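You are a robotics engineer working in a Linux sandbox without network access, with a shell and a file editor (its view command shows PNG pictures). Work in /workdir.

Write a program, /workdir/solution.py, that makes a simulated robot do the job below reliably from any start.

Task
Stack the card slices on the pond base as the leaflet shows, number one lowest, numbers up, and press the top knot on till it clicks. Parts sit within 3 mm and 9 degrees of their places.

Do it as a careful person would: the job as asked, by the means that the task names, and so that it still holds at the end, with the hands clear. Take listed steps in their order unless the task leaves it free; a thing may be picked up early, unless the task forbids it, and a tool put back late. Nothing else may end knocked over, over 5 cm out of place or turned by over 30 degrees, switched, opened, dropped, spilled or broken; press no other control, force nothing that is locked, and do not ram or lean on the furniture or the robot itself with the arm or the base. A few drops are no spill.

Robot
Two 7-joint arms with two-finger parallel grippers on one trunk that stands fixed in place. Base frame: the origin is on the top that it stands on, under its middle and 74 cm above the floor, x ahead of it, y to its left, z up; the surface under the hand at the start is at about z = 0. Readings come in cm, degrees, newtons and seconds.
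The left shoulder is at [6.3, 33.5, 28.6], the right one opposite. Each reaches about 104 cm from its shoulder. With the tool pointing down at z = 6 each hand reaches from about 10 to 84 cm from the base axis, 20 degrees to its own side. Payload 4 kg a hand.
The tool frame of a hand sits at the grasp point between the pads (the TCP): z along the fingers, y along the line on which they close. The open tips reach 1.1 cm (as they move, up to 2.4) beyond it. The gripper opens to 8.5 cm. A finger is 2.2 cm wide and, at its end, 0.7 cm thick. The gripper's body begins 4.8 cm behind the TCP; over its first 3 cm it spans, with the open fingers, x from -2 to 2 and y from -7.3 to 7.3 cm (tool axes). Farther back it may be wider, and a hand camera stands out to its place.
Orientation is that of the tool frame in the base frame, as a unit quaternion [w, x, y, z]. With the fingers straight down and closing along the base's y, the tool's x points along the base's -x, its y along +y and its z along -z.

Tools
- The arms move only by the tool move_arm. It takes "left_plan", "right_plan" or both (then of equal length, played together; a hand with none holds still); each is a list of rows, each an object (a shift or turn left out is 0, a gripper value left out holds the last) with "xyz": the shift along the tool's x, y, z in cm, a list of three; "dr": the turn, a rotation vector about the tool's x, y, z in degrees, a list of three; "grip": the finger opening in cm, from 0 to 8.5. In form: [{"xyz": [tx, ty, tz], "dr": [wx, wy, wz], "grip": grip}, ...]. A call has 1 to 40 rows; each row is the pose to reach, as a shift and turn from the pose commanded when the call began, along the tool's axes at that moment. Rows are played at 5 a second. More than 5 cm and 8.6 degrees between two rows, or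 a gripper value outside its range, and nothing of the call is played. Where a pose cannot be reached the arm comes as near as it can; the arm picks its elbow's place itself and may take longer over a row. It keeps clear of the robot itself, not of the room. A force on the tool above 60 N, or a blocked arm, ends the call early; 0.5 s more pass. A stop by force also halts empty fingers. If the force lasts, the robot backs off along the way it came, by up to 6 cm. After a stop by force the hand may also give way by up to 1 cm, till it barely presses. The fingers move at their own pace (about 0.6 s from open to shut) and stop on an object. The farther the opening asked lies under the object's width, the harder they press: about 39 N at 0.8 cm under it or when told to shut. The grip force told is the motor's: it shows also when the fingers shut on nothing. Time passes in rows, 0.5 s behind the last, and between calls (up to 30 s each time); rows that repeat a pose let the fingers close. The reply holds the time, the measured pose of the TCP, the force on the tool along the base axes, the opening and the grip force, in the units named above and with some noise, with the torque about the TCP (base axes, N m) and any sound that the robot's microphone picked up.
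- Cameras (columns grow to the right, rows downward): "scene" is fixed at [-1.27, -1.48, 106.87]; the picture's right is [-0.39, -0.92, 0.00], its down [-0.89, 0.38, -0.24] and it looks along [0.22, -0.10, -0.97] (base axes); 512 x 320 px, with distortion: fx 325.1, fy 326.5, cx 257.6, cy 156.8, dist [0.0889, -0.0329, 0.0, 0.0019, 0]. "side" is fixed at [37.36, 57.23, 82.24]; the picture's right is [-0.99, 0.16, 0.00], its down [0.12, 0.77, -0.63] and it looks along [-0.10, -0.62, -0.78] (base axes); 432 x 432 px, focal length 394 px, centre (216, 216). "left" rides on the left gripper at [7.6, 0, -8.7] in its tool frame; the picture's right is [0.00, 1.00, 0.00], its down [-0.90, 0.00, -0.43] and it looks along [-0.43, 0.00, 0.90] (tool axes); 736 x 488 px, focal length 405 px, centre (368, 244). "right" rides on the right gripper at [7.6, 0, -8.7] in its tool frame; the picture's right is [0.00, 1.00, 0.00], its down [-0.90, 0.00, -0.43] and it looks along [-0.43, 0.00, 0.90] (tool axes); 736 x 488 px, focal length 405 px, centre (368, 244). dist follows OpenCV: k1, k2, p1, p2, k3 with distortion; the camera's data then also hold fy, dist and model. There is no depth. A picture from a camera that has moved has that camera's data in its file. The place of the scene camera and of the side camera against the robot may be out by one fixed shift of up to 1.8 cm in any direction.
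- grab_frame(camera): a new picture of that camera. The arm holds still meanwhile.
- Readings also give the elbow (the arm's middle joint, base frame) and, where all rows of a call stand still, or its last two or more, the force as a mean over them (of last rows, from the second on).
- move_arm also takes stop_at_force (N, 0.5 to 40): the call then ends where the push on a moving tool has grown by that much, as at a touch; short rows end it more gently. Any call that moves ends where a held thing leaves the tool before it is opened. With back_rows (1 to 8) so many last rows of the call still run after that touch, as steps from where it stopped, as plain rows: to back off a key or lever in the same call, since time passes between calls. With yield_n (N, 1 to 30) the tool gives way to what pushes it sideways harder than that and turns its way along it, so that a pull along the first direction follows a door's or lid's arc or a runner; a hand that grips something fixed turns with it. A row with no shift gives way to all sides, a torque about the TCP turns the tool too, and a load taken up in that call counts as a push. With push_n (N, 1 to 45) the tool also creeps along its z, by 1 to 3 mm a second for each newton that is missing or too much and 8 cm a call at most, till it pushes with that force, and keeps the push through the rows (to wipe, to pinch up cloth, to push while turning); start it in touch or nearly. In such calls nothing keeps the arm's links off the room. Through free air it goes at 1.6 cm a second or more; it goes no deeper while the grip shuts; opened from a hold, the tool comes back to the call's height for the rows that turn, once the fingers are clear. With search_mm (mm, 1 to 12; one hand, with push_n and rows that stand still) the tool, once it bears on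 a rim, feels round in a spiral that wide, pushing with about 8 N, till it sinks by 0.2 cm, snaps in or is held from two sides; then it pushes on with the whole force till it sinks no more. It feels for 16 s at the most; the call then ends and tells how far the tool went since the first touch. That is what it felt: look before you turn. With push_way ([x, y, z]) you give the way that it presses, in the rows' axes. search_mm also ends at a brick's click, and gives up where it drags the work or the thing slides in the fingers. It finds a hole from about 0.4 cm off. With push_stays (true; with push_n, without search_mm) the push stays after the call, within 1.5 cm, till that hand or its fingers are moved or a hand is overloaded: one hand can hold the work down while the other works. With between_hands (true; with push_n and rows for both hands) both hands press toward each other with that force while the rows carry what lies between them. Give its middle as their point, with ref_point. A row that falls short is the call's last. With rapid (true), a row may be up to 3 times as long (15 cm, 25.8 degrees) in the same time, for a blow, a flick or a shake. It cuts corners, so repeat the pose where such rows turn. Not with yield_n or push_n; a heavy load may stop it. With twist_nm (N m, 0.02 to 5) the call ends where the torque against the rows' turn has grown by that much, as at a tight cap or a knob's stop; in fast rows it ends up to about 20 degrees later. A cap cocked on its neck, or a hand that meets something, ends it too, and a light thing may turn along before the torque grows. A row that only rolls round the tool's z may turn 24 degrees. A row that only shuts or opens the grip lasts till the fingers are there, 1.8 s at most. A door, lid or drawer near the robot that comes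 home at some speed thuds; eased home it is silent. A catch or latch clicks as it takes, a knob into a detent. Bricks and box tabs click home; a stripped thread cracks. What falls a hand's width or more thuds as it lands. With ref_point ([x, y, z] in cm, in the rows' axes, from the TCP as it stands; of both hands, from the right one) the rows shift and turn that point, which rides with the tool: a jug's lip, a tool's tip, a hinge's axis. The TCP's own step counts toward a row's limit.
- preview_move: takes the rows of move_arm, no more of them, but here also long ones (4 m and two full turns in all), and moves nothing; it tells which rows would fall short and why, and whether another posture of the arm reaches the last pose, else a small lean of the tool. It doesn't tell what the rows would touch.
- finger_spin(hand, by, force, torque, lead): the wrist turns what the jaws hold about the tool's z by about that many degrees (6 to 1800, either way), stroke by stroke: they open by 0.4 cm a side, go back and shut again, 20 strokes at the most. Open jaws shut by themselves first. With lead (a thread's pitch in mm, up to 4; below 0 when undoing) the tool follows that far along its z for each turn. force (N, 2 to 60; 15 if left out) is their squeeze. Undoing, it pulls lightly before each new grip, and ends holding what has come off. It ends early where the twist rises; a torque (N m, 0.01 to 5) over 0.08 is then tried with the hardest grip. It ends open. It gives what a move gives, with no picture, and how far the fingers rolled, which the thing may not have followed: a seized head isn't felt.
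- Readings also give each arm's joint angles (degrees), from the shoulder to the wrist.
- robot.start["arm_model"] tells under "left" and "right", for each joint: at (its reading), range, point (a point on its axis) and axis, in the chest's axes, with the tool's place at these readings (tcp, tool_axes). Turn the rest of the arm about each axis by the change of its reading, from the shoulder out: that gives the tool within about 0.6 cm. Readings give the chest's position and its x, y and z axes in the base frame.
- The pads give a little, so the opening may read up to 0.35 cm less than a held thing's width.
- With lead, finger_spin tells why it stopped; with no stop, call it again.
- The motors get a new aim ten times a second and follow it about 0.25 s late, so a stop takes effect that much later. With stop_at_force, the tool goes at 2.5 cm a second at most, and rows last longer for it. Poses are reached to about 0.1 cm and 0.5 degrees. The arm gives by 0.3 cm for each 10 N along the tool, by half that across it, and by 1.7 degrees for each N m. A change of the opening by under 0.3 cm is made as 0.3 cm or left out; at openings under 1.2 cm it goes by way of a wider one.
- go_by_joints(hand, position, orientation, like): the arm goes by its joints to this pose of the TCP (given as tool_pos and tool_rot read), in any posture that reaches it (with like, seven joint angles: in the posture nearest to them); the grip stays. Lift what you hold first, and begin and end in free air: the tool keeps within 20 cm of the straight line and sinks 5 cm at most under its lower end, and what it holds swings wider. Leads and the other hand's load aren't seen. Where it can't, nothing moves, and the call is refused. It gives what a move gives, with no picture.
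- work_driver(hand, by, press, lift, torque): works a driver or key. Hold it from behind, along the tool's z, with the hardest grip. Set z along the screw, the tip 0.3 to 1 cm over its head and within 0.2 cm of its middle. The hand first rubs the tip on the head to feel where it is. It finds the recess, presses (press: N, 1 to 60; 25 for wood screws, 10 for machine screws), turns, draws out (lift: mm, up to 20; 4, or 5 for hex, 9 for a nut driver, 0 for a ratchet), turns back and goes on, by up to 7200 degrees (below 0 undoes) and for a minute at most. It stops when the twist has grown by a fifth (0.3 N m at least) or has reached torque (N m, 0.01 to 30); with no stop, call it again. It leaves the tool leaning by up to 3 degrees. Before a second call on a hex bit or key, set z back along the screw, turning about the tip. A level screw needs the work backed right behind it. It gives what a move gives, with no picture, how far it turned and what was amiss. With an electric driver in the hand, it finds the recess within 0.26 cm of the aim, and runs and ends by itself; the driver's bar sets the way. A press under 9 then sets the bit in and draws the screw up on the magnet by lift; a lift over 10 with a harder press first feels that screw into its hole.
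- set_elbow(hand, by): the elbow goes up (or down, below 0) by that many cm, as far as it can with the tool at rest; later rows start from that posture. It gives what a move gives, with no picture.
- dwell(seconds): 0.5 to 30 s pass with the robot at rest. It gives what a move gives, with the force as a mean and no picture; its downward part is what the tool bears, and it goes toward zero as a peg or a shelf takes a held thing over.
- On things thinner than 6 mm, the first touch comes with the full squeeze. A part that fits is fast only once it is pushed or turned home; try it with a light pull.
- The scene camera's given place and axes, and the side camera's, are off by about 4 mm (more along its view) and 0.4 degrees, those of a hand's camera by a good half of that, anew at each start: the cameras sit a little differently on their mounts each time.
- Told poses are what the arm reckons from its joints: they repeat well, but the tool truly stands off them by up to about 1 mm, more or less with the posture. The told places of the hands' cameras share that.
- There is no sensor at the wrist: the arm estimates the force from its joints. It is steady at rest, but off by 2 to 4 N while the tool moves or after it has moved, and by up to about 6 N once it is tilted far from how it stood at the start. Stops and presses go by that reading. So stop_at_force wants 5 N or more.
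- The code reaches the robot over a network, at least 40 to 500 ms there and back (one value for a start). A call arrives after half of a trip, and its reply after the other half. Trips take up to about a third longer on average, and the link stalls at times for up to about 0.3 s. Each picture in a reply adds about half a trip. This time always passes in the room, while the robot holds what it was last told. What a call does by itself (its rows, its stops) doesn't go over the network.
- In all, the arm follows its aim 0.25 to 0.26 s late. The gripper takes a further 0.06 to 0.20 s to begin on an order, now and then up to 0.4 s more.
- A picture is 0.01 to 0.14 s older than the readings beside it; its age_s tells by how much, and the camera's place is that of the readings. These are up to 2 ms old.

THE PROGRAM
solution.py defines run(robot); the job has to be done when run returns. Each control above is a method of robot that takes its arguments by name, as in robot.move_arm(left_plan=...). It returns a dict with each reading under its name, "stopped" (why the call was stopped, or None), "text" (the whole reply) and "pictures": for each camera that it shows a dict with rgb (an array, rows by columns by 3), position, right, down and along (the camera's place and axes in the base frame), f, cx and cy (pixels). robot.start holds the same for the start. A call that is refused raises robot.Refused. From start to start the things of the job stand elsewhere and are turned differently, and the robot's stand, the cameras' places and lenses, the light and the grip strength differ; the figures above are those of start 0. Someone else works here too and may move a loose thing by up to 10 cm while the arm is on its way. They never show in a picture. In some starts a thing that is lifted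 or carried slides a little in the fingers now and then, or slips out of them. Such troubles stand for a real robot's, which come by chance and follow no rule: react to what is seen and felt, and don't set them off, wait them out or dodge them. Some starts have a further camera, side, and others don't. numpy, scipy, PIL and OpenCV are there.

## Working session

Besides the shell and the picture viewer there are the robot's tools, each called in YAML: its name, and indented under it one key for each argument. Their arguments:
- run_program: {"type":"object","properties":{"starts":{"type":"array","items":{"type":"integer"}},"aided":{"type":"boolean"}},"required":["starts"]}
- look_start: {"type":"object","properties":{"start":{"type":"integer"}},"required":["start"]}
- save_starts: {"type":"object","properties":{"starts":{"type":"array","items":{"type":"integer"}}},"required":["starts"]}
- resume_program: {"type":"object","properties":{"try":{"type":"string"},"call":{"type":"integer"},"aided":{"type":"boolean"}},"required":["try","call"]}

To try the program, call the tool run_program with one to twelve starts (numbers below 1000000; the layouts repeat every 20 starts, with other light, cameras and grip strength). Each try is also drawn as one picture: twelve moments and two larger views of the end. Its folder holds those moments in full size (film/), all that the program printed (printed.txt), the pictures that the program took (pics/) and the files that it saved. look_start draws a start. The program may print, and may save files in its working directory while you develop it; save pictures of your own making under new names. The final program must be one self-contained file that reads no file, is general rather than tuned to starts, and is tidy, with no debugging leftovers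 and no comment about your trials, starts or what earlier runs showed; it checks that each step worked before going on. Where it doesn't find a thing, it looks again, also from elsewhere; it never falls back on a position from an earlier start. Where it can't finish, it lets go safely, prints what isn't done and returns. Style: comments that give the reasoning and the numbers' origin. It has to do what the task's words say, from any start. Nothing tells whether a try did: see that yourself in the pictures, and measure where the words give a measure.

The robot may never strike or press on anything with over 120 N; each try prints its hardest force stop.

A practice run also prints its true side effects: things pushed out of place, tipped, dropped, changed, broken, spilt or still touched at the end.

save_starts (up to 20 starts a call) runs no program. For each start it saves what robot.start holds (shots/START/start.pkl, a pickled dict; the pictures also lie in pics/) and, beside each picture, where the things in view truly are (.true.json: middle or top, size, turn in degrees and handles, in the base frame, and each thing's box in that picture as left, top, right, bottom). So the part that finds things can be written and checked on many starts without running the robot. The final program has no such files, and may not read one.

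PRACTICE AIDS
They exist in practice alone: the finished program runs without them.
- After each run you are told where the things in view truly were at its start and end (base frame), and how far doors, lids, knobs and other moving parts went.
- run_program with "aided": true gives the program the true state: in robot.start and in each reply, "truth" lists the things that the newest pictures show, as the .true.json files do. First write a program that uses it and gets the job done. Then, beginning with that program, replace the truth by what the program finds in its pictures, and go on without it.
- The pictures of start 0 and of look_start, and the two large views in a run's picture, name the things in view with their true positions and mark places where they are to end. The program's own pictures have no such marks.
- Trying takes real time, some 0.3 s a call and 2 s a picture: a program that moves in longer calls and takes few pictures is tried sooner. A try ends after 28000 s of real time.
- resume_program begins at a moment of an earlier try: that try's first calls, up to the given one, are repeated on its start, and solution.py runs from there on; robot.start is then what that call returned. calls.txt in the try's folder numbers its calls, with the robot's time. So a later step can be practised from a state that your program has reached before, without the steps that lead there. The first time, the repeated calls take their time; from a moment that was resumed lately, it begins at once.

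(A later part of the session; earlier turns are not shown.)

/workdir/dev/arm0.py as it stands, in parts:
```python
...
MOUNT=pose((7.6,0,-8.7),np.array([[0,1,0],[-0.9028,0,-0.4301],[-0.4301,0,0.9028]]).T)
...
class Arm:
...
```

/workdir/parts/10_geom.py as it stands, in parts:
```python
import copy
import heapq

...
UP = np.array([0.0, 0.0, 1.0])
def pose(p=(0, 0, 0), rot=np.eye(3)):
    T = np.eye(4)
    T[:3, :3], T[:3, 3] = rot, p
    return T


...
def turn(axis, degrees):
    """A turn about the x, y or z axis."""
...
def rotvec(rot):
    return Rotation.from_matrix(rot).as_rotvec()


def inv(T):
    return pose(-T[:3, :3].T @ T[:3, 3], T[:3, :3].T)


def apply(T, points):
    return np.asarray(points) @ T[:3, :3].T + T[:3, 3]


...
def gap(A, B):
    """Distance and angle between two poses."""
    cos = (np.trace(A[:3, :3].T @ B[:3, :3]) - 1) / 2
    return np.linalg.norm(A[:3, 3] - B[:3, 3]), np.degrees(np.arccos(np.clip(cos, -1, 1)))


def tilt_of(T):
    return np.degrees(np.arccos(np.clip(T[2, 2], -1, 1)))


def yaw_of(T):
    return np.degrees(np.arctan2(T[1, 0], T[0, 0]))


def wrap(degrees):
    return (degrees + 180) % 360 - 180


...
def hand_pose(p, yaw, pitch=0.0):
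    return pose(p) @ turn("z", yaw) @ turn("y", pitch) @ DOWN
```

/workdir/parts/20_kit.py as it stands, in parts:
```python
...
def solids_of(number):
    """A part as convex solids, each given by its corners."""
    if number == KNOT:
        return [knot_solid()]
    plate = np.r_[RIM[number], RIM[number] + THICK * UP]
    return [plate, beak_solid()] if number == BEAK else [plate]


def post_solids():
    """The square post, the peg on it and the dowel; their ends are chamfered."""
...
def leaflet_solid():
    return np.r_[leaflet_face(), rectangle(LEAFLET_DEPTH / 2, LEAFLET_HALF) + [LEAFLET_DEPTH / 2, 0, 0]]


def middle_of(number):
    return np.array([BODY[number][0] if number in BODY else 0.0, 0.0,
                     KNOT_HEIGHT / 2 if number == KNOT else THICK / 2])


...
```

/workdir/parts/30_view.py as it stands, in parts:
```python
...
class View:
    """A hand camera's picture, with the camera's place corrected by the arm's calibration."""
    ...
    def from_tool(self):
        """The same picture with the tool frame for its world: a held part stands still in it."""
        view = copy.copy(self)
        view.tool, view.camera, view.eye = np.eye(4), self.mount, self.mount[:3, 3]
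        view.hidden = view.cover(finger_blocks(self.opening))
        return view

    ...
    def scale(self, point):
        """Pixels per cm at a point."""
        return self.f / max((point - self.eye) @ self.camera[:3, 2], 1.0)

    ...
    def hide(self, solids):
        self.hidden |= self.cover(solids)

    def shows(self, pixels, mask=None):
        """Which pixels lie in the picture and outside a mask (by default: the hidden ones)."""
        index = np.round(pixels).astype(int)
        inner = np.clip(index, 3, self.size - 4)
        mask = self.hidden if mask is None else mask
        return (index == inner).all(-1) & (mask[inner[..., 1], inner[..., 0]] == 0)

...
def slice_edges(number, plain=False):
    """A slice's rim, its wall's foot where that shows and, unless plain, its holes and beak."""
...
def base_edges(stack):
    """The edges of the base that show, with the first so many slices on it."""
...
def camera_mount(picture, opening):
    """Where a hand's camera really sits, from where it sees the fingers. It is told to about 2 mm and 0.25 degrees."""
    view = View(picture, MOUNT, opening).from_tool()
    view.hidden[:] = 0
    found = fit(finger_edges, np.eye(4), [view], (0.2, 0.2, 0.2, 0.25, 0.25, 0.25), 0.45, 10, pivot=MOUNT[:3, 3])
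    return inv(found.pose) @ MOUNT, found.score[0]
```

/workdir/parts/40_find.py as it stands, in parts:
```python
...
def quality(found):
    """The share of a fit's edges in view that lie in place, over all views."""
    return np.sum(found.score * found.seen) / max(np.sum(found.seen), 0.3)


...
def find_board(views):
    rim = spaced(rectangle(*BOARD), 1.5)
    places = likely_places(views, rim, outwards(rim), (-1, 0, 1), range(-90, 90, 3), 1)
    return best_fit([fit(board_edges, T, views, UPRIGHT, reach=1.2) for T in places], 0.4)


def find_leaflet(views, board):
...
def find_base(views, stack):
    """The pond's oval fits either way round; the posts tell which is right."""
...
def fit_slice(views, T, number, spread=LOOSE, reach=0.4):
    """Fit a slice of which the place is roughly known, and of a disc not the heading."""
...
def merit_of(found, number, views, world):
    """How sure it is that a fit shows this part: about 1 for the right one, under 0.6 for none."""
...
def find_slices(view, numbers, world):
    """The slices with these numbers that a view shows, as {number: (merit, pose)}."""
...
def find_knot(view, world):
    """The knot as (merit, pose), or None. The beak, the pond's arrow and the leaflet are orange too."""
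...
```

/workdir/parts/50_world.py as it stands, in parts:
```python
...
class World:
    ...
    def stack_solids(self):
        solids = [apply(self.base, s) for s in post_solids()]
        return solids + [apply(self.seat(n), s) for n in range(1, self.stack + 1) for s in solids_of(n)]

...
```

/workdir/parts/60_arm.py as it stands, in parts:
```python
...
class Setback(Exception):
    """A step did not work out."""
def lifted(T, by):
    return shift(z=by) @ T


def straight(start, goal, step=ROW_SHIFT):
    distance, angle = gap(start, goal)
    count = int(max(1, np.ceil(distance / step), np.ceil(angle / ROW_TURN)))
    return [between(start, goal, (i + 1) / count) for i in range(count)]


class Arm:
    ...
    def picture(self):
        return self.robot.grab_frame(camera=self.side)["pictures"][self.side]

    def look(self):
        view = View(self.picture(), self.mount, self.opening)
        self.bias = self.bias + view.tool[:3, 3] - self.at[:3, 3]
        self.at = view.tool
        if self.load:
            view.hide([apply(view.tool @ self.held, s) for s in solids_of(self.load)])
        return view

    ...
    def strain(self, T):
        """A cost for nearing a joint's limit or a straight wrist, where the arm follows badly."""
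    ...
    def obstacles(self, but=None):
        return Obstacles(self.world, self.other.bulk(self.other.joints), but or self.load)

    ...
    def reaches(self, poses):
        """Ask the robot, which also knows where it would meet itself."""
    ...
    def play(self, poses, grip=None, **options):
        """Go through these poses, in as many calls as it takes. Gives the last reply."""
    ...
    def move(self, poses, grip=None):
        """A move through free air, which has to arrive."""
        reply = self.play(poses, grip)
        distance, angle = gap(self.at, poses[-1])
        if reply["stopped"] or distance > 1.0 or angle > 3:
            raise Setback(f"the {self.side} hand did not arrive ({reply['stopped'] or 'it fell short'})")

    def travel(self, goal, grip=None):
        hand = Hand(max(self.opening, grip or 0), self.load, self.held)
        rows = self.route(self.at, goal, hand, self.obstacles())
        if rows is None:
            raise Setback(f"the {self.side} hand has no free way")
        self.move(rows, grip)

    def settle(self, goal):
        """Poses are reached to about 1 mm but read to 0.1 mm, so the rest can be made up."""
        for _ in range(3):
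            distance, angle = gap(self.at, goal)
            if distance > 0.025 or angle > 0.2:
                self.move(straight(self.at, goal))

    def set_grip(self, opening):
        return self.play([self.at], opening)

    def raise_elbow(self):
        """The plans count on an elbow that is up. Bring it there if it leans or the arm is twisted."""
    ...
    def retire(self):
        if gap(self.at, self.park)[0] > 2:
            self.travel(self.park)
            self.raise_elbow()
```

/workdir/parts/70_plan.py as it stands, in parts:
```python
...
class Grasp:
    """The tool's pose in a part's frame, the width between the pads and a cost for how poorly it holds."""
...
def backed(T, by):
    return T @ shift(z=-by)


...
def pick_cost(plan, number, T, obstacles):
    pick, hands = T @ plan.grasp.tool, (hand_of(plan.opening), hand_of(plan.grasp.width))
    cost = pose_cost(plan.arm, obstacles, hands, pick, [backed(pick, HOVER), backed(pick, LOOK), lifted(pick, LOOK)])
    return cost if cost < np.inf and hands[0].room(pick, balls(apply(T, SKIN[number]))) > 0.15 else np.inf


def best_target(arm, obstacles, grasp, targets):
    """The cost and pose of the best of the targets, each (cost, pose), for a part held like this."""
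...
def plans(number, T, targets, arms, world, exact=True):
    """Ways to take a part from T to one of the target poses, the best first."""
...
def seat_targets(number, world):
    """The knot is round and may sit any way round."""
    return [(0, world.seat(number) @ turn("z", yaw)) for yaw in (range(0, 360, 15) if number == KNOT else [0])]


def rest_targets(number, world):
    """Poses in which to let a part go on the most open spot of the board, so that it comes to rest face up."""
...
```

```bash
cd /workdir && cat > parts/80_job.py <<'EOF'

# --------------------------------------------------------------------------
# The job.
# --------------------------------------------------------------------------

SURVEY_HEIGHT = 34.0   # well over the leaflet, whose place isn't known at first
SQUEEZE = 0.9          # the fingers press hardest from 0.8 cm under a thing's width
TOUCH = 7.0            # N; the force reading is off by up to 4 N while the arm moves


def name_of(number):
    return "the top knot" if number == KNOT else f"slice {number}"


class Job:
    def __init__(self, robot):
        self.world = World()
        self.left, self.right = self.arms = [Arm(robot, side, self.world) for side in ("left", "right")]
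        self.left.other, self.right.other = self.right, self.left
        self.trust = {}   # how sure each loose part's pose is

    # ---- Looking about.

    def lookouts(self):
        """Arms and poses from which to see the table; the first four show all of it."""
        for x, ys, turned in ((33, (42, 12), 0), (42, (24, 0), 50), (24, (18, -4), -30), (42, (42,), -40)):
            for arm in self.arms:
                for y in ys:
                    yield arm, hand_pose((x, y * arm.outward, SURVEY_HEIGHT), (90 + turned) * arm.outward, 8)

    def get_ready(self):
        for arm in self.arms:
            arm.move(straight(arm.at, lifted(arm.at, max(SURVEY_HEIGHT - arm.at[2, 3], 0))), FULL_OPEN)
        for arm in sorted(self.arms, key=lambda arm: -arm.outward * arm.at[1, 3]):
            arm.raise_elbow()
            arm.retire()

    def survey(self):
        """Calibrate the cameras and find the board, the leaflet, the base and the loose parts."""
        world, pictures, mounts = self.world, [], {arm: [] for arm in self.arms}
        for arm, T in self.lookouts():
            try:
                arm.other.retire()
                arm.travel(T)
            except Setback:
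                continue
            pictures.append((arm, arm.picture(), arm.opening))
            mounts[arm].append(camera_mount(*pictures[-1][1:]))
            arm.mount = max(mounts[arm], key=lambda entry: entry[1])[0]
            if len(pictures) < 4:
                continue
            views = [View(picture, arm.mount, opening) for arm, picture, opening in pictures]
            board, base = find_board(views), find_base(views, 0)
            leaflet = None if board is None else find_leaflet(views, board)
            if base is not None and leaflet is not None:
                world.board, world.leaflet, world.base = board, leaflet, base
                for view in views:
                    self.study(view)
                dbg_world(self)  #DBG
                return
        raise Setback("the pond base, its board or the leaflet was not found")

    def study(self, view):
        """Bring the loose parts up to date with a picture. Gives the numbers of those that it shows."""
        world = self.world
        view.hide(world.stack_solids() + [apply(world.leaflet, leaflet_solid())])
        found = find_slices(view, SLICES[world.stack:], world)
        seen = [number for number in found if self.accept(view, number, *found[number])]
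        knot = find_knot(view, world)
        return seen + [KNOT] * bool(knot and self.accept(view, KNOT, *knot))

    def accept(self, view, number, merit, T):
        """Take a finding for true unless a surer one speaks against it. Near pictures count more."""
        parts, middle = self.world.parts, apply(T, middle_of(number))
        trust = merit + 0.005 * view.scale(middle)
        rivals = [n for n, P in parts.items() if np.linalg.norm(apply(P, middle_of(n)) - middle) < 1.5]
        if any(self.trust[n] > trust for n in rivals) or (number in parts and trust < min(self.trust[number], 0.85)):
            return number in rivals
        for n in rivals:
            del parts[n]
        parts[number], self.trust[number] = T, trust
        return True

    def search(self, number, near):
        """Look for a part that isn't where it was, first from the places nearest to that."""
        self.world.parts.pop(number, None)
        for arm, T in sorted(self.lookouts(), key=lambda entry: np.linalg.norm(entry[1][:3, 3] - near)):
            try:
                arm.other.retire()
                arm.travel(T, FULL_OPEN)
            except Setback:
                continue
            if number in self.study(arm.look()) and self.trust[number] > 0.8:
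                return
        if number not in self.world.parts:
            raise Setback("it was not found")

    # ---- Taking a part.

    def choose(self, number):
        """A plan that ends on the post or, failing that, on a spot where the part can be taken afresh."""
        world = self.world
        for targets, final in ((seat_targets, True), (rest_targets, False)):
            options = plans(number, world.parts[number], targets(number, world), self.arms, world, exact=final)
            for plan in itertools.islice(options, 25):
                plan.arm.other.retire()
                if plan.arm.reaches(plan.way):
                    dbg_plan(self, number, plan, final)  #DBG
                    return plan
                print("  refused by preview", plan.arm.side, plan.grasp.cost)  #DBG
        raise Setback("no hand can take it where it lies")

    def refit(self, number, views):
        """A loose part's pose from near pictures, with its merit."""
        T, pivot = self.world.parts[number], middle_of(number)
        if number == KNOT:
            found = fit(knot_edges, T, views, (0.3, 0.3, 0.3, 8.0, 8.0, 8.0), 0.2, pivot=pivot)
        else:
            found = fit_slice(views, T, number, reach=0.25)
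        return found.pose, merit_of(found, number, views, self.world)

    def approach(self, number):
        """Bring a hand over a part, looking on the way, for somebody may have moved it. Gives the plan or None."""
        world = self.world
        plan, before = self.choose(number), world.parts[number]
        arm, views = plan.arm, []
        for distance in (LOOK, HOVER):
            arm.travel(backed(before @ plan.grasp.tool, distance), plan.opening)
            views.append(arm.look())
            T, merit = self.refit(number, views)
            dbg_part(self, number, T, merit)  #DBG
            self.trust = {n: min(trust, 0.95) for n, trust in self.trust.items()}
            seen = self.study(views[-1])
            if merit > 0.75:
                world.parts[number], self.trust[number] = T, merit + 0.1
            elif number not in seen:
                self.search(number, before[:3, 3])
                return None
            T = world.parts[number]
            if number == KNOT:
                T = world.parts[number] = spun_like(T, before)
            moved, turned = gap(before @ plan.grasp.tool, T @ plan.grasp.tool)
            if merit <= 0.75 or moved > 1.5 or turned > 12 or pick_cost(plan, number, T, arm.obstacles(number)) == np.inf:
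                print("  replan", merit, moved, turned)  #DBG
                return None
            before = T
        return plan

    def take(self, number):
        world = self.world
        for _ in range(6):
            if number not in world.parts:
                self.search(number, world.base[:3, 3])
            plan = self.approach(number)
            if plan:
                break
        else:
            raise Setback("it did not stay where it was seen")
        arm, T = plan.arm, world.parts[number]
        pick = T @ plan.grasp.tool
        arm.move(straight(arm.at, backed(pick, 2.5)))
        arm.play(straight(arm.at, pick, 0.6) + [pick], stop_at_force=TOUCH)
        if gap(arm.at, pick)[0] > 0.3:
            raise Setback("the fingers met something on their way down")
        arm.settle(pick)
        arm.set_grip(plan.grasp.width - SQUEEZE)
        print("  grip", number, "width %.2f opening %.2f" % (plan.grasp.width, arm.opening), arm.force)  #DBG
        if not -0.6 < arm.opening - plan.grasp.width < 0.5:
            raise Setback("the fingers did not close on it")
        arm.load, arm.held = number, inv(arm.at) @ world.parts.pop(number)
        arm.move(straight(arm.at, lifted(arm.at, HOVER), 1.7))
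        self.weigh_up(arm, [arm.look()], first=True)
        return arm

    def weigh_up(self, arm, views, first=False):
        """Measure how the part sits between the fingers."""
        number, pivot = arm.load, middle_of(arm.load)
        views = [view.from_tool() for view in views]
        edges = knot_edges if number == KNOT else slice_edges(number)
        spread = (0.25, 0.08, 0.12, 3.0, 5.0, 5.0)
        found = fit(edges, arm.held, views, spread, 0.35, 8, pivot=pivot)
        dbg_held(self, arm, found)  #DBG
        if quality(found) < 0.6:
            raise Setback("it is not seen between the fingers")
        arm.held = found.pose

    # ---- Putting it down.

    def sight(self, arm, place):
        """Measure the post from both sides, with the hand turned as it will be there: the arm's own errors cancel."""
        world, views = self.world, []
        top = apply(world.base, PEG_TOP * UP)
        # In the camera's frame: beside the held part, and 6 cm beyond it.
        poses = [pose(top - place[:3, :3] @ apply(MOUNT, (side, -1.5, 19)), place[:3, :3]) for side in (6, -6)]
        for T in sorted(poses, key=lambda T: gap(arm.at, T)[0]):
            if arm.strain(T) < np.inf:
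                arm.travel(T)
                views.append(arm.look())
        found = fit(base_edges(world.stack), world.base, views, (0.3, 0.3, 0.1, 0.1, 0.1, 1.0), 0.4, 8, pivot=PEG_TOP * UP)
        dbg_base(self, found)  #DBG
        if quality(found) < 0.5:
            raise Setback("the post is not where it was")
        world.base = found.pose
        self.weigh_up(arm, views[-1:])

    def target_for(self, arm, targets):
        grasp = Grasp(inv(arm.held), arm.opening + 0.15, 0)
        return best_target(arm, arm.obstacles(), grasp, targets)[1]

    def let_go(self, arm):
        arm.set_grip(arm.opening + 0.15 + RELEASE)
        arm.load = None

    def lay_down(self, arm):
        number = arm.load
        target = self.target_for(arm, rest_targets(number, self.world))
        if target is None:
            raise Setback("there is no room to lay it down")
        place = target @ inv(arm.held)
        arm.travel(lifted(place, 3))
        arm.play(straight(arm.at, place, 0.6), stop_at_force=TOUCH)
        self.let_go(arm)
        arm.move(straight(arm.at, backed(arm.at, LOOK)))
        if number not in self.study(arm.look()):
            self.search(number, target[:3, 3])

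    def thread(self, arm):
        """Guide a slice down the post to its seat; let go of early, it would tip and jam."""
        world, number = self.world, arm.load
        seat = world.seat(number)
        place = seat @ inv(arm.held)
        above = lifted(place, PEG_TOP + 0.5 - (number - 1) * THICK)
        arm.travel(above)
        arm.settle(above)
        dbg_thread(self, arm, above)  #DBG
        reply = arm.play(straight(above, lifted(place, -0.1), 0.5), stop_at_force=TOUCH)
        short = arm.at[2, 3] - place[2, 3]
        print("  thread short %.2f" % short, reply["stopped"], arm.force, "off", (arm.at - place)[:3, 3])  #DBG
        if short > 0.4:
            arm.look()  #DBG
            arm.move(straight(arm.at, lifted(above, 2), 1.5))
            return False
        self.let_go(arm)
        arm.move(straight(arm.at, lifted(arm.at, 6), 2.0))
        view = arm.look()
        view.hide([apply(world.base, s) for s in post_solids()[:2]])
        found = fit(slice_edges(number), seat, [view], (0.03, 0.03, 1.0, 2.0, 2.0, 3.0), 0.3)
        print("  seated", (inv(seat) @ found.pose)[:3, 3], gap(seat, found.pose)[1], found.score, found.seen)  #DBG
        world.stack = number
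        return True

    def press(self, arm, seat):
        world = self.world
        place = seat @ inv(arm.held)
        above = lifted(place, PEG_TOP - POST_HEIGHT + 0.5)
        arm.travel(lifted(above, 2))
        arm.move(straight(arm.at, above))
        arm.settle(above)
        dbg_thread(self, arm, above)  #DBG
        reply = arm.play(straight(above, lifted(place, -0.1), 0.2), stop_at_force=TOUCH)
        print("  knot", (arm.at - place)[:3, 3], reply["text"][:300], arm.force)  #DBG
        down = (arm.at[:3, :3].T @ -UP).tolist()
        for force in (12, 25, 35):
            reply = arm.play([arm.at] * 8, push_n=force, push_way=down)
            print("  push", force, (arm.at - place)[:3, 3], reply["text"], list(reply))  #DBG
            arm.look()  #DBG
        self.let_go(arm)
        arm.move(straight(arm.at, lifted(arm.at, 6), 2.0))
        arm.look()
        world.stack = KNOT
        return True

    def add(self, number):
        """Put the next part on the post."""
        world = self.world
        for _ in range(4):
            arm = self.take(number)
            for _ in range(3):
                target = self.target_for(arm, seat_targets(number, world))
                if target is not None:
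                    self.sight(arm, target @ inv(arm.held))
                    target = self.target_for(arm, seat_targets(number, world))
                if target is None:
                    break
                if self.press(arm, target) if number == KNOT else self.thread(arm):
                    return
            self.lay_down(arm)
        raise Setback("it would not go on")


def spun_like(T, other):
    """The round knot's pose T, turned about its own axis to be most like another."""
    x = (inv(T) @ other)[:2, :2]
    return T @ turn("z", np.degrees(np.arctan2(x[1, 0] - x[0, 1], x[0, 0] + x[1, 1])))


def run(robot):
    job = Job(robot)
    job.get_ready()
    job.survey()
    for number in PARTS:
        job.add(number)
    for arm in job.arms:
        arm.retire()
EOF
sed -i 's/^import heapq/import heapq\nimport itertools/' parts/10_geom.py
cat > dev/hooks.py <<'EOF'
# debugging hooks, appended to the parts in the development build
import sys,pickle,traceback,time
np.set_printoptions(precision=2,suppress=True,linewidth=200)
NUM={(7.4,4.0):1,(9.4,5.2):2,(10.8,5.8):3,(11.8,5.6):4,(12.0,4.8):5,(11.9,3.6):6,(3.0,3.0):7,(3.8,3.8):8,(6.2,4.5):9,(4.8,4.8):10,(4.4,4.4):11,(3.3,3.3):12,(1.8,1.8):13,(42.0,19.3):'L',(66.0,31.0):'B',(17.6,12.8):'P'}
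class Rec:
    def __init__(s,robot):
        s.r=robot;s.log=[];s.start=robot.start;s.Refused=robot.Refused;s.truth={};s.n=0;s.t=0;s.eat(robot.start)
    def eat(s,rep):
        for t in rep.get('truth',[]):
            k=NUM.get(tuple(t['size'][:2]))
            if k: s.truth[k]=t
        s.t=rep.get('time_s',s.t)
    def __getattr__(s,n):
        f=getattr(s.r,n)
        def g(**k):
            s.n+=1
            rep=f(**k); s.eat(rep); s.log.append((s.n,n,k,rep))
            if rep.get('stopped') or 'sound' in rep.get('text','').lower() or 'hear' in rep.get('text','').lower(): print('    [%d %s] stopped=%s'%(s.n,n,rep.get('stopped')),[l for l in rep['text'].split('\n') if 'sound' in l.lower() or 'hear' in l.lower()])
            return rep
        return g
REC=None
def _true(k,T):
    t=REC.truth.get(k)
    if not t: return ''
    xs=np.concatenate(solids_of(k)); c=apply(T,(xs.min(0)+xs.max(0))/2)
    return 'err %s yaw %.1f tilt %.1f/%.1f'%(c-t['centre'],wrap(yaw_of(T)-t['yaw']),tilt_of(T),t.get('tilt',0))
def dbg_world(job):
    w=job.world; print('base',w.base[:3,3],round(yaw_of(w.base),1),'leaflet',w.leaflet[:2,3],'board',w.board[:2,3])
    for k in sorted(w.parts): print('  part',k,w.parts[k][:3,3],'%.2f'%job.trust[k],_true(k,w.parts[k]))
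def dbg_plan(job,k,p,final):
    pk=job.world.parts[k]@p.grasp.tool
    print('[%d t=%.0f] PLAN %d %s %s at %s cost %.1f lean %.0f/%.0f'%(REC.n,REC.t,k,p.arm.side,'' if final else 'RELAY',job.world.parts[k][:3,3],p.grasp.cost,180-tilt_of(pk),180-tilt_of(p.target@p.grasp.tool)))
def dbg_part(job,k,T,merit): print('  [%d] refit merit %.2f'%(REC.n,merit),T[:3,3],'tilt %.1f'%tilt_of(T),_true(k,T))
def dbg_held(job,arm,f):
    D=f.pose@inv(arm.held); c=middle_of(arm.load)
    print('  [%d] held q %.2f seen %s shift'%(REC.n,quality(f),f.seen),apply(f.pose,c)-apply(arm.held,c),'turn',np.degrees(rotvec(D[:3,:3])),'open %.2f'%arm.opening,_true(arm.load,arm.at@f.pose))
def dbg_base(job,f):
    t=REC.truth.get('P'); top=apply(f.pose,PEG_TOP*UP); e=''
    if t: e='err %s'%(top-apply(pose(t['centre'])@turn('z',t['yaw']),(-POND[3],0,7.6)))
    print('  [%d] base q %.2f'%(REC.n,quality(f)),f.seen,'moved',top-apply(job.world.base,PEG_TOP*UP),'yaw %.1f'%yaw_of(f.pose),e)
def dbg_thread(job,arm,above): print('  [%d] above off'%REC.n,(arm.at-above)[:3,3],'%.2f'%gap(arm.at,above)[1],'force',arm.force,'q',arm.joints.round())
_run=run
def run(robot):
    global REC
    out=sys.stdout; sys.stdout=open('log.txt','w',buffering=1); REC=Rec(robot)
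    try: _run(REC)
    except Exception: traceback.print_exc(file=sys.stdout)
    finally:
        print('END calls',REC.n,'t',REC.t,'cpu',time.process_time())
        pickle.dump((REC.start,REC.log),open('log.pkl','wb'))
EOF
cat > dev/mk.sh <<'EOF'
cd /workdir; cat parts/*.py dev/hooks.py > solution.py; python3 -m pyflakes solution.py 2>/dev/null | head; python3 -c "import solution"
EOF
bash dev/mk.sh
```

```text
(no output)
```

run_program:
  starts: [1,2,14]
  aided: true

```text
start 1: the program ran to its end; ended at 55 s after 25 calls; force stops 0; side effects: none; picture: runs/006_start1/film.png
truly, at the start (base frame, cm): body slice middle [27.4, 20.0, 1.4], turned -90.0 degrees; body slice middle [46.9, -12.5, 1.4], turned -90.0 degrees; body slice middle [27.4, -12.5, 1.4], turned -90.0 degrees; body slice middle [48.9, 16.1, 1.4], turned 114.0 degrees; body slice middle [37.4, -12.5, 1.4], turned -90.0 degrees; body slice middle [37.4, 20.0, 1.4], turned -90.0 degrees; neck slice middle [52.5, -27.1, 1.4], turned -95.0 degrees; head slice middle [21.4, 42.9, 0.5], turned -56.0 degrees; beak slice middle [54.3, 41.4, 0.5], turned -47.0 degrees; eye slice middle [28.3, -23.1, 1.4], turned -77.0 degrees; head slice middle [51.3, 32.9, 1.4], turned -33.0 degrees; head slice middle [34.9, -28.2, 1.4], turned -136.0 degrees; top knot middle [52.3, 1.7, 1.8], turned 18.0 degrees; duck model leaflet middle [66.7, 2.0, 13.3], turned -90.0 degrees; duck model board middle [37.4, 4.0, 0.5], turned -90.0 degrees; pond base middle [32.9, 4.0, 8.6], turned -90.0 degrees
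truly, at the end (base frame, cm): body slice middle [32.6, 24.0, 1.4], turned -90.0 degrees; body slice middle [46.9, -12.5, 1.4], turned -90.0 degrees; body slice middle [27.4, -12.5, 1.4], turned -90.0 degrees; body slice middle [48.9, 16.1, 1.4], turned 114.0 degrees; body slice middle [37.4, -12.5, 1.4], turned -90.0 degrees; body slice middle [37.4, 20.0, 1.4], turned -90.0 degrees; neck slice middle [52.5, -27.1, 1.4], turned -95.0 degrees; head slice middle [21.4, 42.9, 0.5], turned -56.0 degrees; beak slice middle [54.3, 41.4, 0.5], turned -47.0 degrees; eye slice middle [28.3, -23.1, 1.4], turned -77.0 degrees; head slice middle [51.3, 32.9, 1.4], turned -33.0 degrees; head slice middle [34.9, -28.2, 1.4], turned -136.0 degrees; top knot middle [52.1, 2.0, 1.8], turned 112.0 degrees; pond base middle [32.9, 4.0, 8.6], turned -90.0 degrees; duck model board middle [37.4, 4.0, 0.5], turned -90.0 degrees; duck model leaflet middle [66.7, 2.0, 13.3], turned -90.0 degrees

start 2: the program ran to its end; ended at 267 s after 196 calls; force stops 0; side effects: none; picture: runs/006_start2/film.png
truly, at the start (base frame, cm): body slice middle [22.4, 20.0, 1.4], turned -90.0 degrees; body slice middle [41.9, -12.5, 1.4], turned -90.0 degrees; body slice middle [22.4, -12.5, 1.4], turned -90.0 degrees; body slice middle [42.5, 13.0, 1.4], turned -149.0 degrees; body slice middle [32.4, -12.5, 1.4], turned -90.0 degrees; body slice middle [32.4, 20.0, 1.4], turned -90.0 degrees; neck slice middle [38.8, -35.0, 0.5], turned -41.0 degrees; head slice middle [22.4, 32.0, 1.4], turned -90.0 degrees; beak slice middle [47.0, 28.1, 1.4], turned -145.0 degrees; eye slice middle [11.9, -23.2, 0.5], turned -81.0 degrees; head slice middle [41.5, 38.5, 1.0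], turned -29.0 degrees; head slice middle [42.4, -24.5, 1.4], turned -110.0 degrees; top knot middle [47.1, 4.8, 1.8], turned -36.0 degrees; duck model leaflet middle [61.9, 4.0, 13.3], turned -90.0 degrees; duck model board middle [32.4, 4.0, 0.5], turned -90.0 degrees; pond base middle [27.9, 4.0, 8.6], turned -90.0 degrees
truly, at the end (base frame, cm): body slice middle [27.9, 4.5, 3.6], turned -90.0 degrees; body slice middle [27.9, 4.4, 4.6], turned -90.0 degrees; body slice middle [27.9, 4.2, 5.6], turned -90.0 degrees; body slice middle [27.9, 3.7, 6.6], turned -90.0 degrees; body slice middle [27.9, 3.2, 7.6], turned -90.0 degrees; body slice middle [27.9, 2.7, 8.6], turned -90.0 degrees; neck slice middle [36.8, -43.8, 0.5], turned -37.0 degrees; head slice middle [22.4, 32.0, 1.4], turned -90.0 degrees; beak slice middle [47.0, 28.1, 1.4], turned -145.0 degrees; eye slice middle [11.9, -23.2, 0.5], turned -81.0 degrees; head slice middle [41.5, 38.5, 1.0], turned -29.0 degrees; head slice middle [42.4, -24.5, 1.4], turned -110.0 degrees; top knot middle [46.8, 4.5, 1.8], turned -129.0 degrees; duck model board middle [32.4, 4.0, 0.5], turned -90.0 degrees; pond base middle [27.9, 4.0, 8.6], turned -90.0 degrees; duck model leaflet middle [61.9, 4.0, 13.3], turned -90.0 degrees

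start 14: the program ran to its end; ended at 89 s after 55 calls; force stops 0; side effects: slice is still touched; picture: runs/006_start14/film.png
truly, at the start (base frame, cm): body slice middle [27.4, 20.0, 1.4], turned -90.0 degrees; body slice middle [46.9, -12.5, 1.4], turned -90.0 degrees; body slice middle [27.4, -12.5, 1.4], turned -90.0 degrees; body slice middle [50.5, 14.2, 1.4], turned 107.0 degrees; body slice middle [37.4, -12.5, 1.4], turned -90.0 degrees; body slice middle [37.4, 20.0, 1.4], turned -90.0 degrees; neck slice middle [44.0, -27.5, 1.4], turned -135.0 degrees; head slice middle [27.4, 32.0, 1.4], turned -90.0 degrees; beak slice middle [53.1, 34.9, 1.4], turned -156.0 degrees; eye slice middle [29.6, -22.9, 1.4], turned -96.0 degrees; head slice middle [37.4, 32.0, 1.4], turned -90.0 degrees; head slice middle [36.6, -27.8, 1.4], turned -150.0 degrees; top knot middle [52.4, -12.2, 1.8], turned 80.0 degrees; pond base middle [32.9, 4.0, 8.6], turned -90.0 degrees; duck model board middle [37.4, 4.0, 0.5], turned -90.0 degrees; duck model leaflet middle [66.9, 4.0, 13.3], turned -90.0 degrees
truly, at the end (base frame, cm): body slice middle [33.0, 4.5, 3.6], turned -90.0 degrees; body slice middle [46.9, -12.5, 6.4], turned -90.0 degrees; body slice middle [27.4, -12.5, 1.4], turned -90.0 degrees; body slice middle [50.5, 14.2, 1.4], turned 107.0 degrees; body slice middle [37.4, -12.5, 1.4], turned -90.0 degrees; body slice middle [37.4, 20.0, 1.4], turned -90.0 degrees; neck slice middle [44.0, -27.5, 1.4], turned -135.0 degrees; head slice middle [27.4, 32.0, 1.4], turned -90.0 degrees; beak slice middle [53.1, 34.9, 1.4], turned -156.0 degrees; eye slice middle [29.6, -22.9, 1.4], turned -96.0 degrees; head slice middle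 [37.4, 32.0, 1.4], turned -90.0 degrees; head slice middle [36.6, -27.8, 1.4], turned -150.0 degrees; top knot middle [52.0, -12.2, 1.8], turned 173.0 degrees; duck model board middle [37.4, 4.0, 0.5], turned -90.0 degrees; pond base middle [32.9, 4.0, 8.6], turned -90.0 degrees; duck model leaflet middle [66.9, 4.0, 13.3], turned -90.0 degrees
```

```bash
cd /workdir && tail -n +15 runs/006_start2/log.txt | cut -c1-190; for s in 1 14; do echo == $s; tail -n +15 runs/006_start$s/log.txt | cut -c1-190| tail -32 | grep -v '^    \|File'; done
```

```text
[14 t=24] PLAN 1 right  at [22.2 22.2  0.7] cost 3.4 lean 10/10
  [16] refit merit 1.00 [22.24 22.23  1.  ] tilt 0.5 err [-0.15 -0.07  0.1 ] yaw 0.2 tilt 0.5/0.0
  [18] refit merit 0.99 [22.24 22.24  0.95] tilt 0.7 err [-0.15 -0.06  0.07] yaw 0.2 tilt 0.7/0.0
  grip 1 width 3.99 opening 3.96 [ 1.4 -1.4  1.2]
  [26] held q 0.98 seen [0.88] shift [ 0.01 -0.04 -0.05] turn [-0.11  0.54 -0.1 ] open 3.96 err [-0.22 -0.11  0.07] yaw 0.3 tilt 0.2/0.0
[33 t=58] PLAN 1 left  at [20.01 19.85  1.03] cost 1.8 lean 30/30
  [35] refit merit 0.99 [20.09 19.73  0.89] tilt 0.2 err [-0.01 -0.16 -0.01] yaw 0.3 tilt 0.2/0.0
  [37] refit merit 0.87 [20.17 19.77  0.98] tilt 0.4 err [ 0.06 -0.11  0.09] yaw 0.4 tilt 0.4/0.0
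  grip 1 width 3.99 opening 3.96 [-2.1  0.5  0.9]
  [45] held q 0.97 seen [0.86] shift [-0.08  0.04  0.1 ] turn [-0.41 -0.41 -0.01] open 3.96 err [-0.12 -0.04  0.05] yaw 0.7 tilt 0.4/0.0
  [49] base q 0.96 [0.7  0.69] moved [-0.04  0.16 -0.06] yaw -89.8 err [-0.08  0.07 -0.02]
  [49] held q 0.74 seen [0.86] shift [-0.01  0.    0.01] turn [-0.14 -0.04  0.05] open 3.96 err [-0.08  0.11 -0.08] yaw 0.6 tilt 0.6/0.0
  [53] above off [-0.02  0.04 -0.02] 0.31 force [0.3 0.7 0.9] q [ 47.  37. -28.  89.  24.  88.   8.]
  thread short 0.00 None [1.3 1.  2.4] off [0.02 0.08 0.  ]
  seated [-0.02  0.   -0.02] 0.5968360198109722 [0.89] [0.78]
[59 t=96] PLAN 2 right  at [ 41.8  -10.09   1.03] cost 0.6 lean 10/10
  [61] refit merit 1.00 [ 41.77 -10.08   1.01] tilt 0.4 err [-0.13  0.02  0.11] yaw 0.1 tilt 0.4/0.0
  [63] refit merit 1.00 [ 41.75 -10.09   1.04] tilt 0.2 err [-0.14  0.01  0.14] yaw 0.2 tilt 0.2/0.0
  grip 2 width 5.20 opening 5.16 [ 1.6 -0.7 -0.2]
  [71] held q 0.98 seen [0.89] shift [-0.01  0.01 -0.01] turn [-0.2  -0.07  0.12] open 5.16 err [-0.21 -0.01  0.16] yaw 0.2 tilt 0.0/0.0
  [75] base q 0.95 [0.68 0.68] moved [-0.06 -0.11  0.12] yaw -89.8 err [-0.14 -0.04  0.1 ]
  [75] held q 0.87 seen [0.89] shift [-0.   -0.01 -0.  ] turn [0.46 0.06 0.15] open 5.16 err [-0.18 -0.08  0.12] yaw 0.2 tilt 0.0/0.0
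  [79] above off [ 0.01  0.01 -0.03] 0.45 force [ 1.3 -0.8  1.1] q [ 19.  27. -51. 106.  23.  48.  10.]
  thread short -0.01 None [ 0.9 -1.5  3.3] off [-0.    0.05 -0.01]
  seated [ 0.01 -0.   -0.03] 0.3790730131893257 [1.] [0.6]
[85 t=132] PLAN 3 left  at [22.18 -9.95  0.91] cost 1.2 lean 20/20
  [87] refit merit 0.99 [22.35 -9.82  0.81] tilt 0.2 err [-0.04  0.08 -0.08] yaw 0.2 tilt 0.2/0.0
  [89] refit merit 0.92 [22.36 -9.83  0.88] tilt 0.4 err [-0.03  0.08 -0.01] yaw 0.3 tilt 0.4/0.0
  grip 3 width 5.80 opening 5.80 [ 0.8  0.4 -0.1]
  [97] held q 0.96 seen [0.9] shift [-0.07  0.02  0.04] turn [-0.06 -0.28  0.02] open 5.80 err [ 0.04  0.13 -0.03] yaw 0.3 tilt 0.0/0.0
  [101] base q 0.95 [0.72 0.72] moved [ 0.07  0.12 -0.13] yaw -89.6 err [-0.08  0.08 -0.03]
  [101] held q 0.94 seen [0.9] shift [ 0. -0. -0.] turn [0.06 0.05 0.01] open 5.80 err [ 0.02  0.06 -0.07] yaw 0.0 tilt 0.0/0.0
  [105] above off [-0.03 -0.06 -0.09] 0.13 force [ 1.8  0.8 -0.4] q [ 44.  30. -24.  96.  20.  76.  14.]
  thread short 0.03 None [1.2 1.3 4.3] off [-0.04  0.05  0.03]
  seated [-0.02 -0.02 -0.05] 0.17199912870431902 [0.9] [0.79]
[110 t=163] PLAN 4 left  at [45.04 14.54  0.82] cost 0.6 lean 9/10
  [112] refit merit 0.99 [45.09 14.66  0.84] tilt 0.4 err [-0.06  0.05 -0.05] yaw 0.2 tilt 0.4/0.0
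  [114] refit merit 0.90 [45.09 14.68  0.88] tilt 0.6 err [-0.06  0.08  0.01] yaw 0.2 tilt 0.6/0.0
  grip 4 width 5.60 opening 5.60 [0.8 1.2 0.6]
  [122] held q 0.95 seen [0.9] shift [-0.05 -0.04  0.02] turn [ 0.17 -0.29  0.  ] open 5.60 err [ 0.01  0.12 -0.07] yaw 0.1 tilt 0.4/0.0
  [126] base q 0.87 [0.71 0.72] moved [-0.01 -0.06  0.02] yaw -90.1 err [-0.08  0.02 -0.01]
  [126] held q 0.92 seen [0.9] shift [-0.01  0.    0.02] turn [-0.12 -0.17  0.03] open 5.60 err [ 0.04  0.09 -0.05] yaw 0.4 tilt 0.1/0.0
  [130] above off [-0.02  0.03 -0.03] 0.28 force [0.7 0.  0. ] q [ 36.  24. -29. 104.  17.  65.  17.]
  thread short -0.03 None [2.3 4.  3. ] off [ 0.04  0.03 -0.03]
  seated [-0.04  0.   -0.08] 0.34364270175344175 [0.86] [0.78]
[135 t=193] PLAN 5 left  at [32.36 -8.76  0.86] cost 0.6 lean 10/10
  [137] refit merit 1.00 [32.34 -8.84  0.87] tilt 0.6 err [-0.04  0.06 -0.01] yaw 0.2 tilt 0.6/0.0
  [139] refit merit 0.99 [32.36 -8.82  0.84] tilt 0.3 err [-0.03  0.08 -0.06] yaw 0.2 tilt 0.3/0.0
  grip 5 width 4.80 opening 4.80 [ 1.   0.9 -1.2]
  [147] held q 0.94 seen [0.9] shift [-0.04  0.   -0.01] turn [0.3  0.03 0.1 ] open 4.80 err [0.03 0.1  0.02] yaw 0.2 tilt 0.4/0.0
  [151] base q 0.85 [0.69 0.69] moved [0.01 0.   0.01] yaw -89.9 err [-0.08  0.02 -0.  ]
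  [151] held q 0.93 seen [0.9] shift [-0.01  0.    0.01] turn [-0.35 -0.02  0.06] open 4.80 err [ 0.03  0.07 -0.06] yaw -0.2 tilt 0.0/0.0
  [155] above off [0.02 0.01 0.04] 0.28 force [ 0.5  0.1 -0.5] q [ 36.  24. -30. 104.  17.  66.  17.]
    [156 move_arm] stopped=stopped in row 20 (left hand): the force on the tool changed by as much as was asked; the commanded pose now lies on the row's line, as far along as the tool got [
  thread short 0.01 stopped in row 20 (left hand): the force on the tool changed by as much as was asked; the commanded pose now lies on the row's line, as far along as the tool got [0.8 1.8
  seated [-0.01  0.01 -0.05] 0.7900134333835827 [0.93] [0.71]
[160 t=221] PLAN 6 left  at [32.27 23.99  0.94] cost 0.6 lean 10/10
  [162] refit merit 0.99 [32.28 24.04  0.9 ] tilt 1.2 err [-0.09 -0.01  0.04] yaw 0.3 tilt 1.2/0.0
  [164] refit merit 0.93 [32.31 24.05  0.97] tilt 0.8 err [-0.07  0.01  0.12] yaw 0.4 tilt 0.8/0.0
  grip 6 width 3.60 opening 3.60 [1.  1.4 0.4]
  [172] held q 0.99 seen [0.89] shift [-0.07 -0.01  0.05] turn [-0.56 -0.51  0.24] open 3.60 err [-0.06  0.08  0.01] yaw 0.3 tilt 0.7/0.0
  [176] base q 0.89 [0.67 0.67] moved [-0.01  0.02 -0.05] yaw -90.0 err [-0.08  0.04 -0.05]
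  [176] held q 0.89 seen [0.89] shift [ 0.01 -0.   -0.02] turn [-0.27  0.19 -0.  ] open 3.60 err [-0.    0.06  0.02] yaw 0.1 tilt 0.7/1.0
  [180] above off [0.   0.07 0.05] 0.32 force [ 1.   0.5 -0.4] q [ 35.  24. -31. 104.  18.  65.  16.]
    [181 move_arm] stopped=stopped in row 18 (left hand): the force on the tool changed by as much as was asked; the commanded pose now lies on the row's line, as far along as the tool got [
  thread short 0.30 stopped in row 18 (left hand): the force on the tool changed by as much as was asked; the commanded pose now lies on the row's line, as far along as the tool got [1.4 1.8
  seated [-0.01  0.04  0.01] 2.4472902683427433 [0.91] [0.72]
[186 t=255] PLAN 7 right  at [ 38.66 -34.8    0.43] cost 1.2 lean 14/20
  [188] refit merit 0.92 [ 38.64 -35.03   0.06] tilt 0.0 err [-0.16 -0.03  0.06] yaw -0.5 tilt 0.0/0.0
  [190] refit merit 0.91 [ 38.68 -34.97   0.19] tilt 0.4 err [-0.12  0.03  0.19] yaw -0.6 tilt 0.4/0.0
  grip 7 width 3.00 opening 2.16 [-0.3 -0.2 -1.3]
Traceback (most recent call last):
  File "solution.py", line 1644, in run
    try: _run(REC)
         ~~~~^^^^^
  File "solution.py", line 1596, in run
    job.add(number)
    ~~~~~~~^^^^^^^^
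  File "solution.py", line 1571, in add
    arm = self.take(number)
  File "solution.py", line 1463, in take
    raise Setback("the fingers did not close on it")
<run_path>.Setback: the fingers did not close on it
END calls 196 t 266.7 cpu 33.802053286
== 1
[15 t=33] PLAN 1 right  at [27.38 22.33  0.78] cost 3.4 lean 10/10
  [17] refit merit 1.00 [27.4  22.01  1.08] tilt 0.2 err [-0.01 -0.29  0.17] yaw -0.1 tilt 0.2/0.0
  [19] refit merit 0.99 [27.41 22.01  0.97] tilt 0.8 err [ 0.   -0.29  0.1 ] yaw -0.1 tilt 0.8/0.0
  grip 1 width 3.99 opening 3.11 [ 0.8 -0.5  0.4]
Traceback (most recent call last):
<run_path>.Setback: the fingers did not close on it
END calls 25 t 55.2 cpu 9.671251162
== 14
  [17] refit merit 1.00 [27.29 22.31  1.01] tilt 0.6 err [-0.1   0.01  0.11] yaw 0.1 tilt 0.6/0.0
  [19] refit merit 0.96 [27.24 22.31  0.98] tilt 1.9 err [-0.14  0.01  0.09] yaw 0.2 tilt 1.9/0.0
  grip 1 width 3.99 opening 3.95 [0.4 1.4 0.7]
  [27] held q 0.98 seen [0.87] shift [-0.02 -0.01 -0.02] turn [-1.45  0.3   0.12] open 3.95 err [-0.11 -0.03  0.11] yaw -0.2 tilt 0.0/0.0
  [31] base q 0.99 [0.76 0.76] moved [-0.18  0.    0.11] yaw -90.0 err [-0.08  0.02  0.11]
  [31] held q 0.90 seen [0.87] shift [-0.  0. -0.] turn [-0.34 -0.17  0.01] open 3.95 err [-0.09  0.03  0.09] yaw 0.3 tilt 0.0/1.0
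  [35] above off [-0.05 -0.    0.1 ] 0.38 force [1.4 0.1 0.3] q [ 41.  23. -11. 100.  -4.  50.  41.]
  thread short -0.04 None [-0.1  1.5  3.9] off [-0.01  0.03 -0.04]
  seated [-0.01  0.   -0.14] 0.9616962743309461 [1.] [0.5]
[40 t=65] PLAN 2 right  at [ 46.9  -10.08   0.81] cost 0.6 lean 9/10
  [42] refit merit 1.00 [ 46.82 -10.08   0.99] tilt 0.4 err [-0.09  0.02  0.08] yaw -0.0 tilt 0.4/0.0
  replan 0.9993431269166122 0.16076207362653133 0.9047584656215326
[43 t=71] PLAN 2 right  at [ 46.82 -10.08   0.99] cost 4.7 lean 40/40
  [45] refit merit 1.00 [ 46.81 -10.09   1.03] tilt 0.1 err [-0.09  0.01  0.13] yaw 0.1 tilt 0.1/0.0
  [47] refit merit 1.00 [ 46.81 -10.1    1.03] tilt 0.1 err [-0.09  0.    0.13] yaw 0.1 tilt 0.1/0.0
  grip 2 width 5.10 opening 4.93 [-0.3  1.  -0.7]
  [55] held q 0.92 seen [0.92] shift [ 0.   -0.   -0.04] turn [-0.04  0.1   0.14] open 4.93 err [-0.08  0.04  0.13] yaw 0.0 tilt 0.1/0.0
  [55] base q 0.00 [] moved [0. 0. 0.] yaw -90.0 err [-0.08  0.02  0.11]
Traceback (most recent call last):
<run_path>.Setback: the post is not where it was
END calls 55 t 88.6 cpu 17.718882467
```

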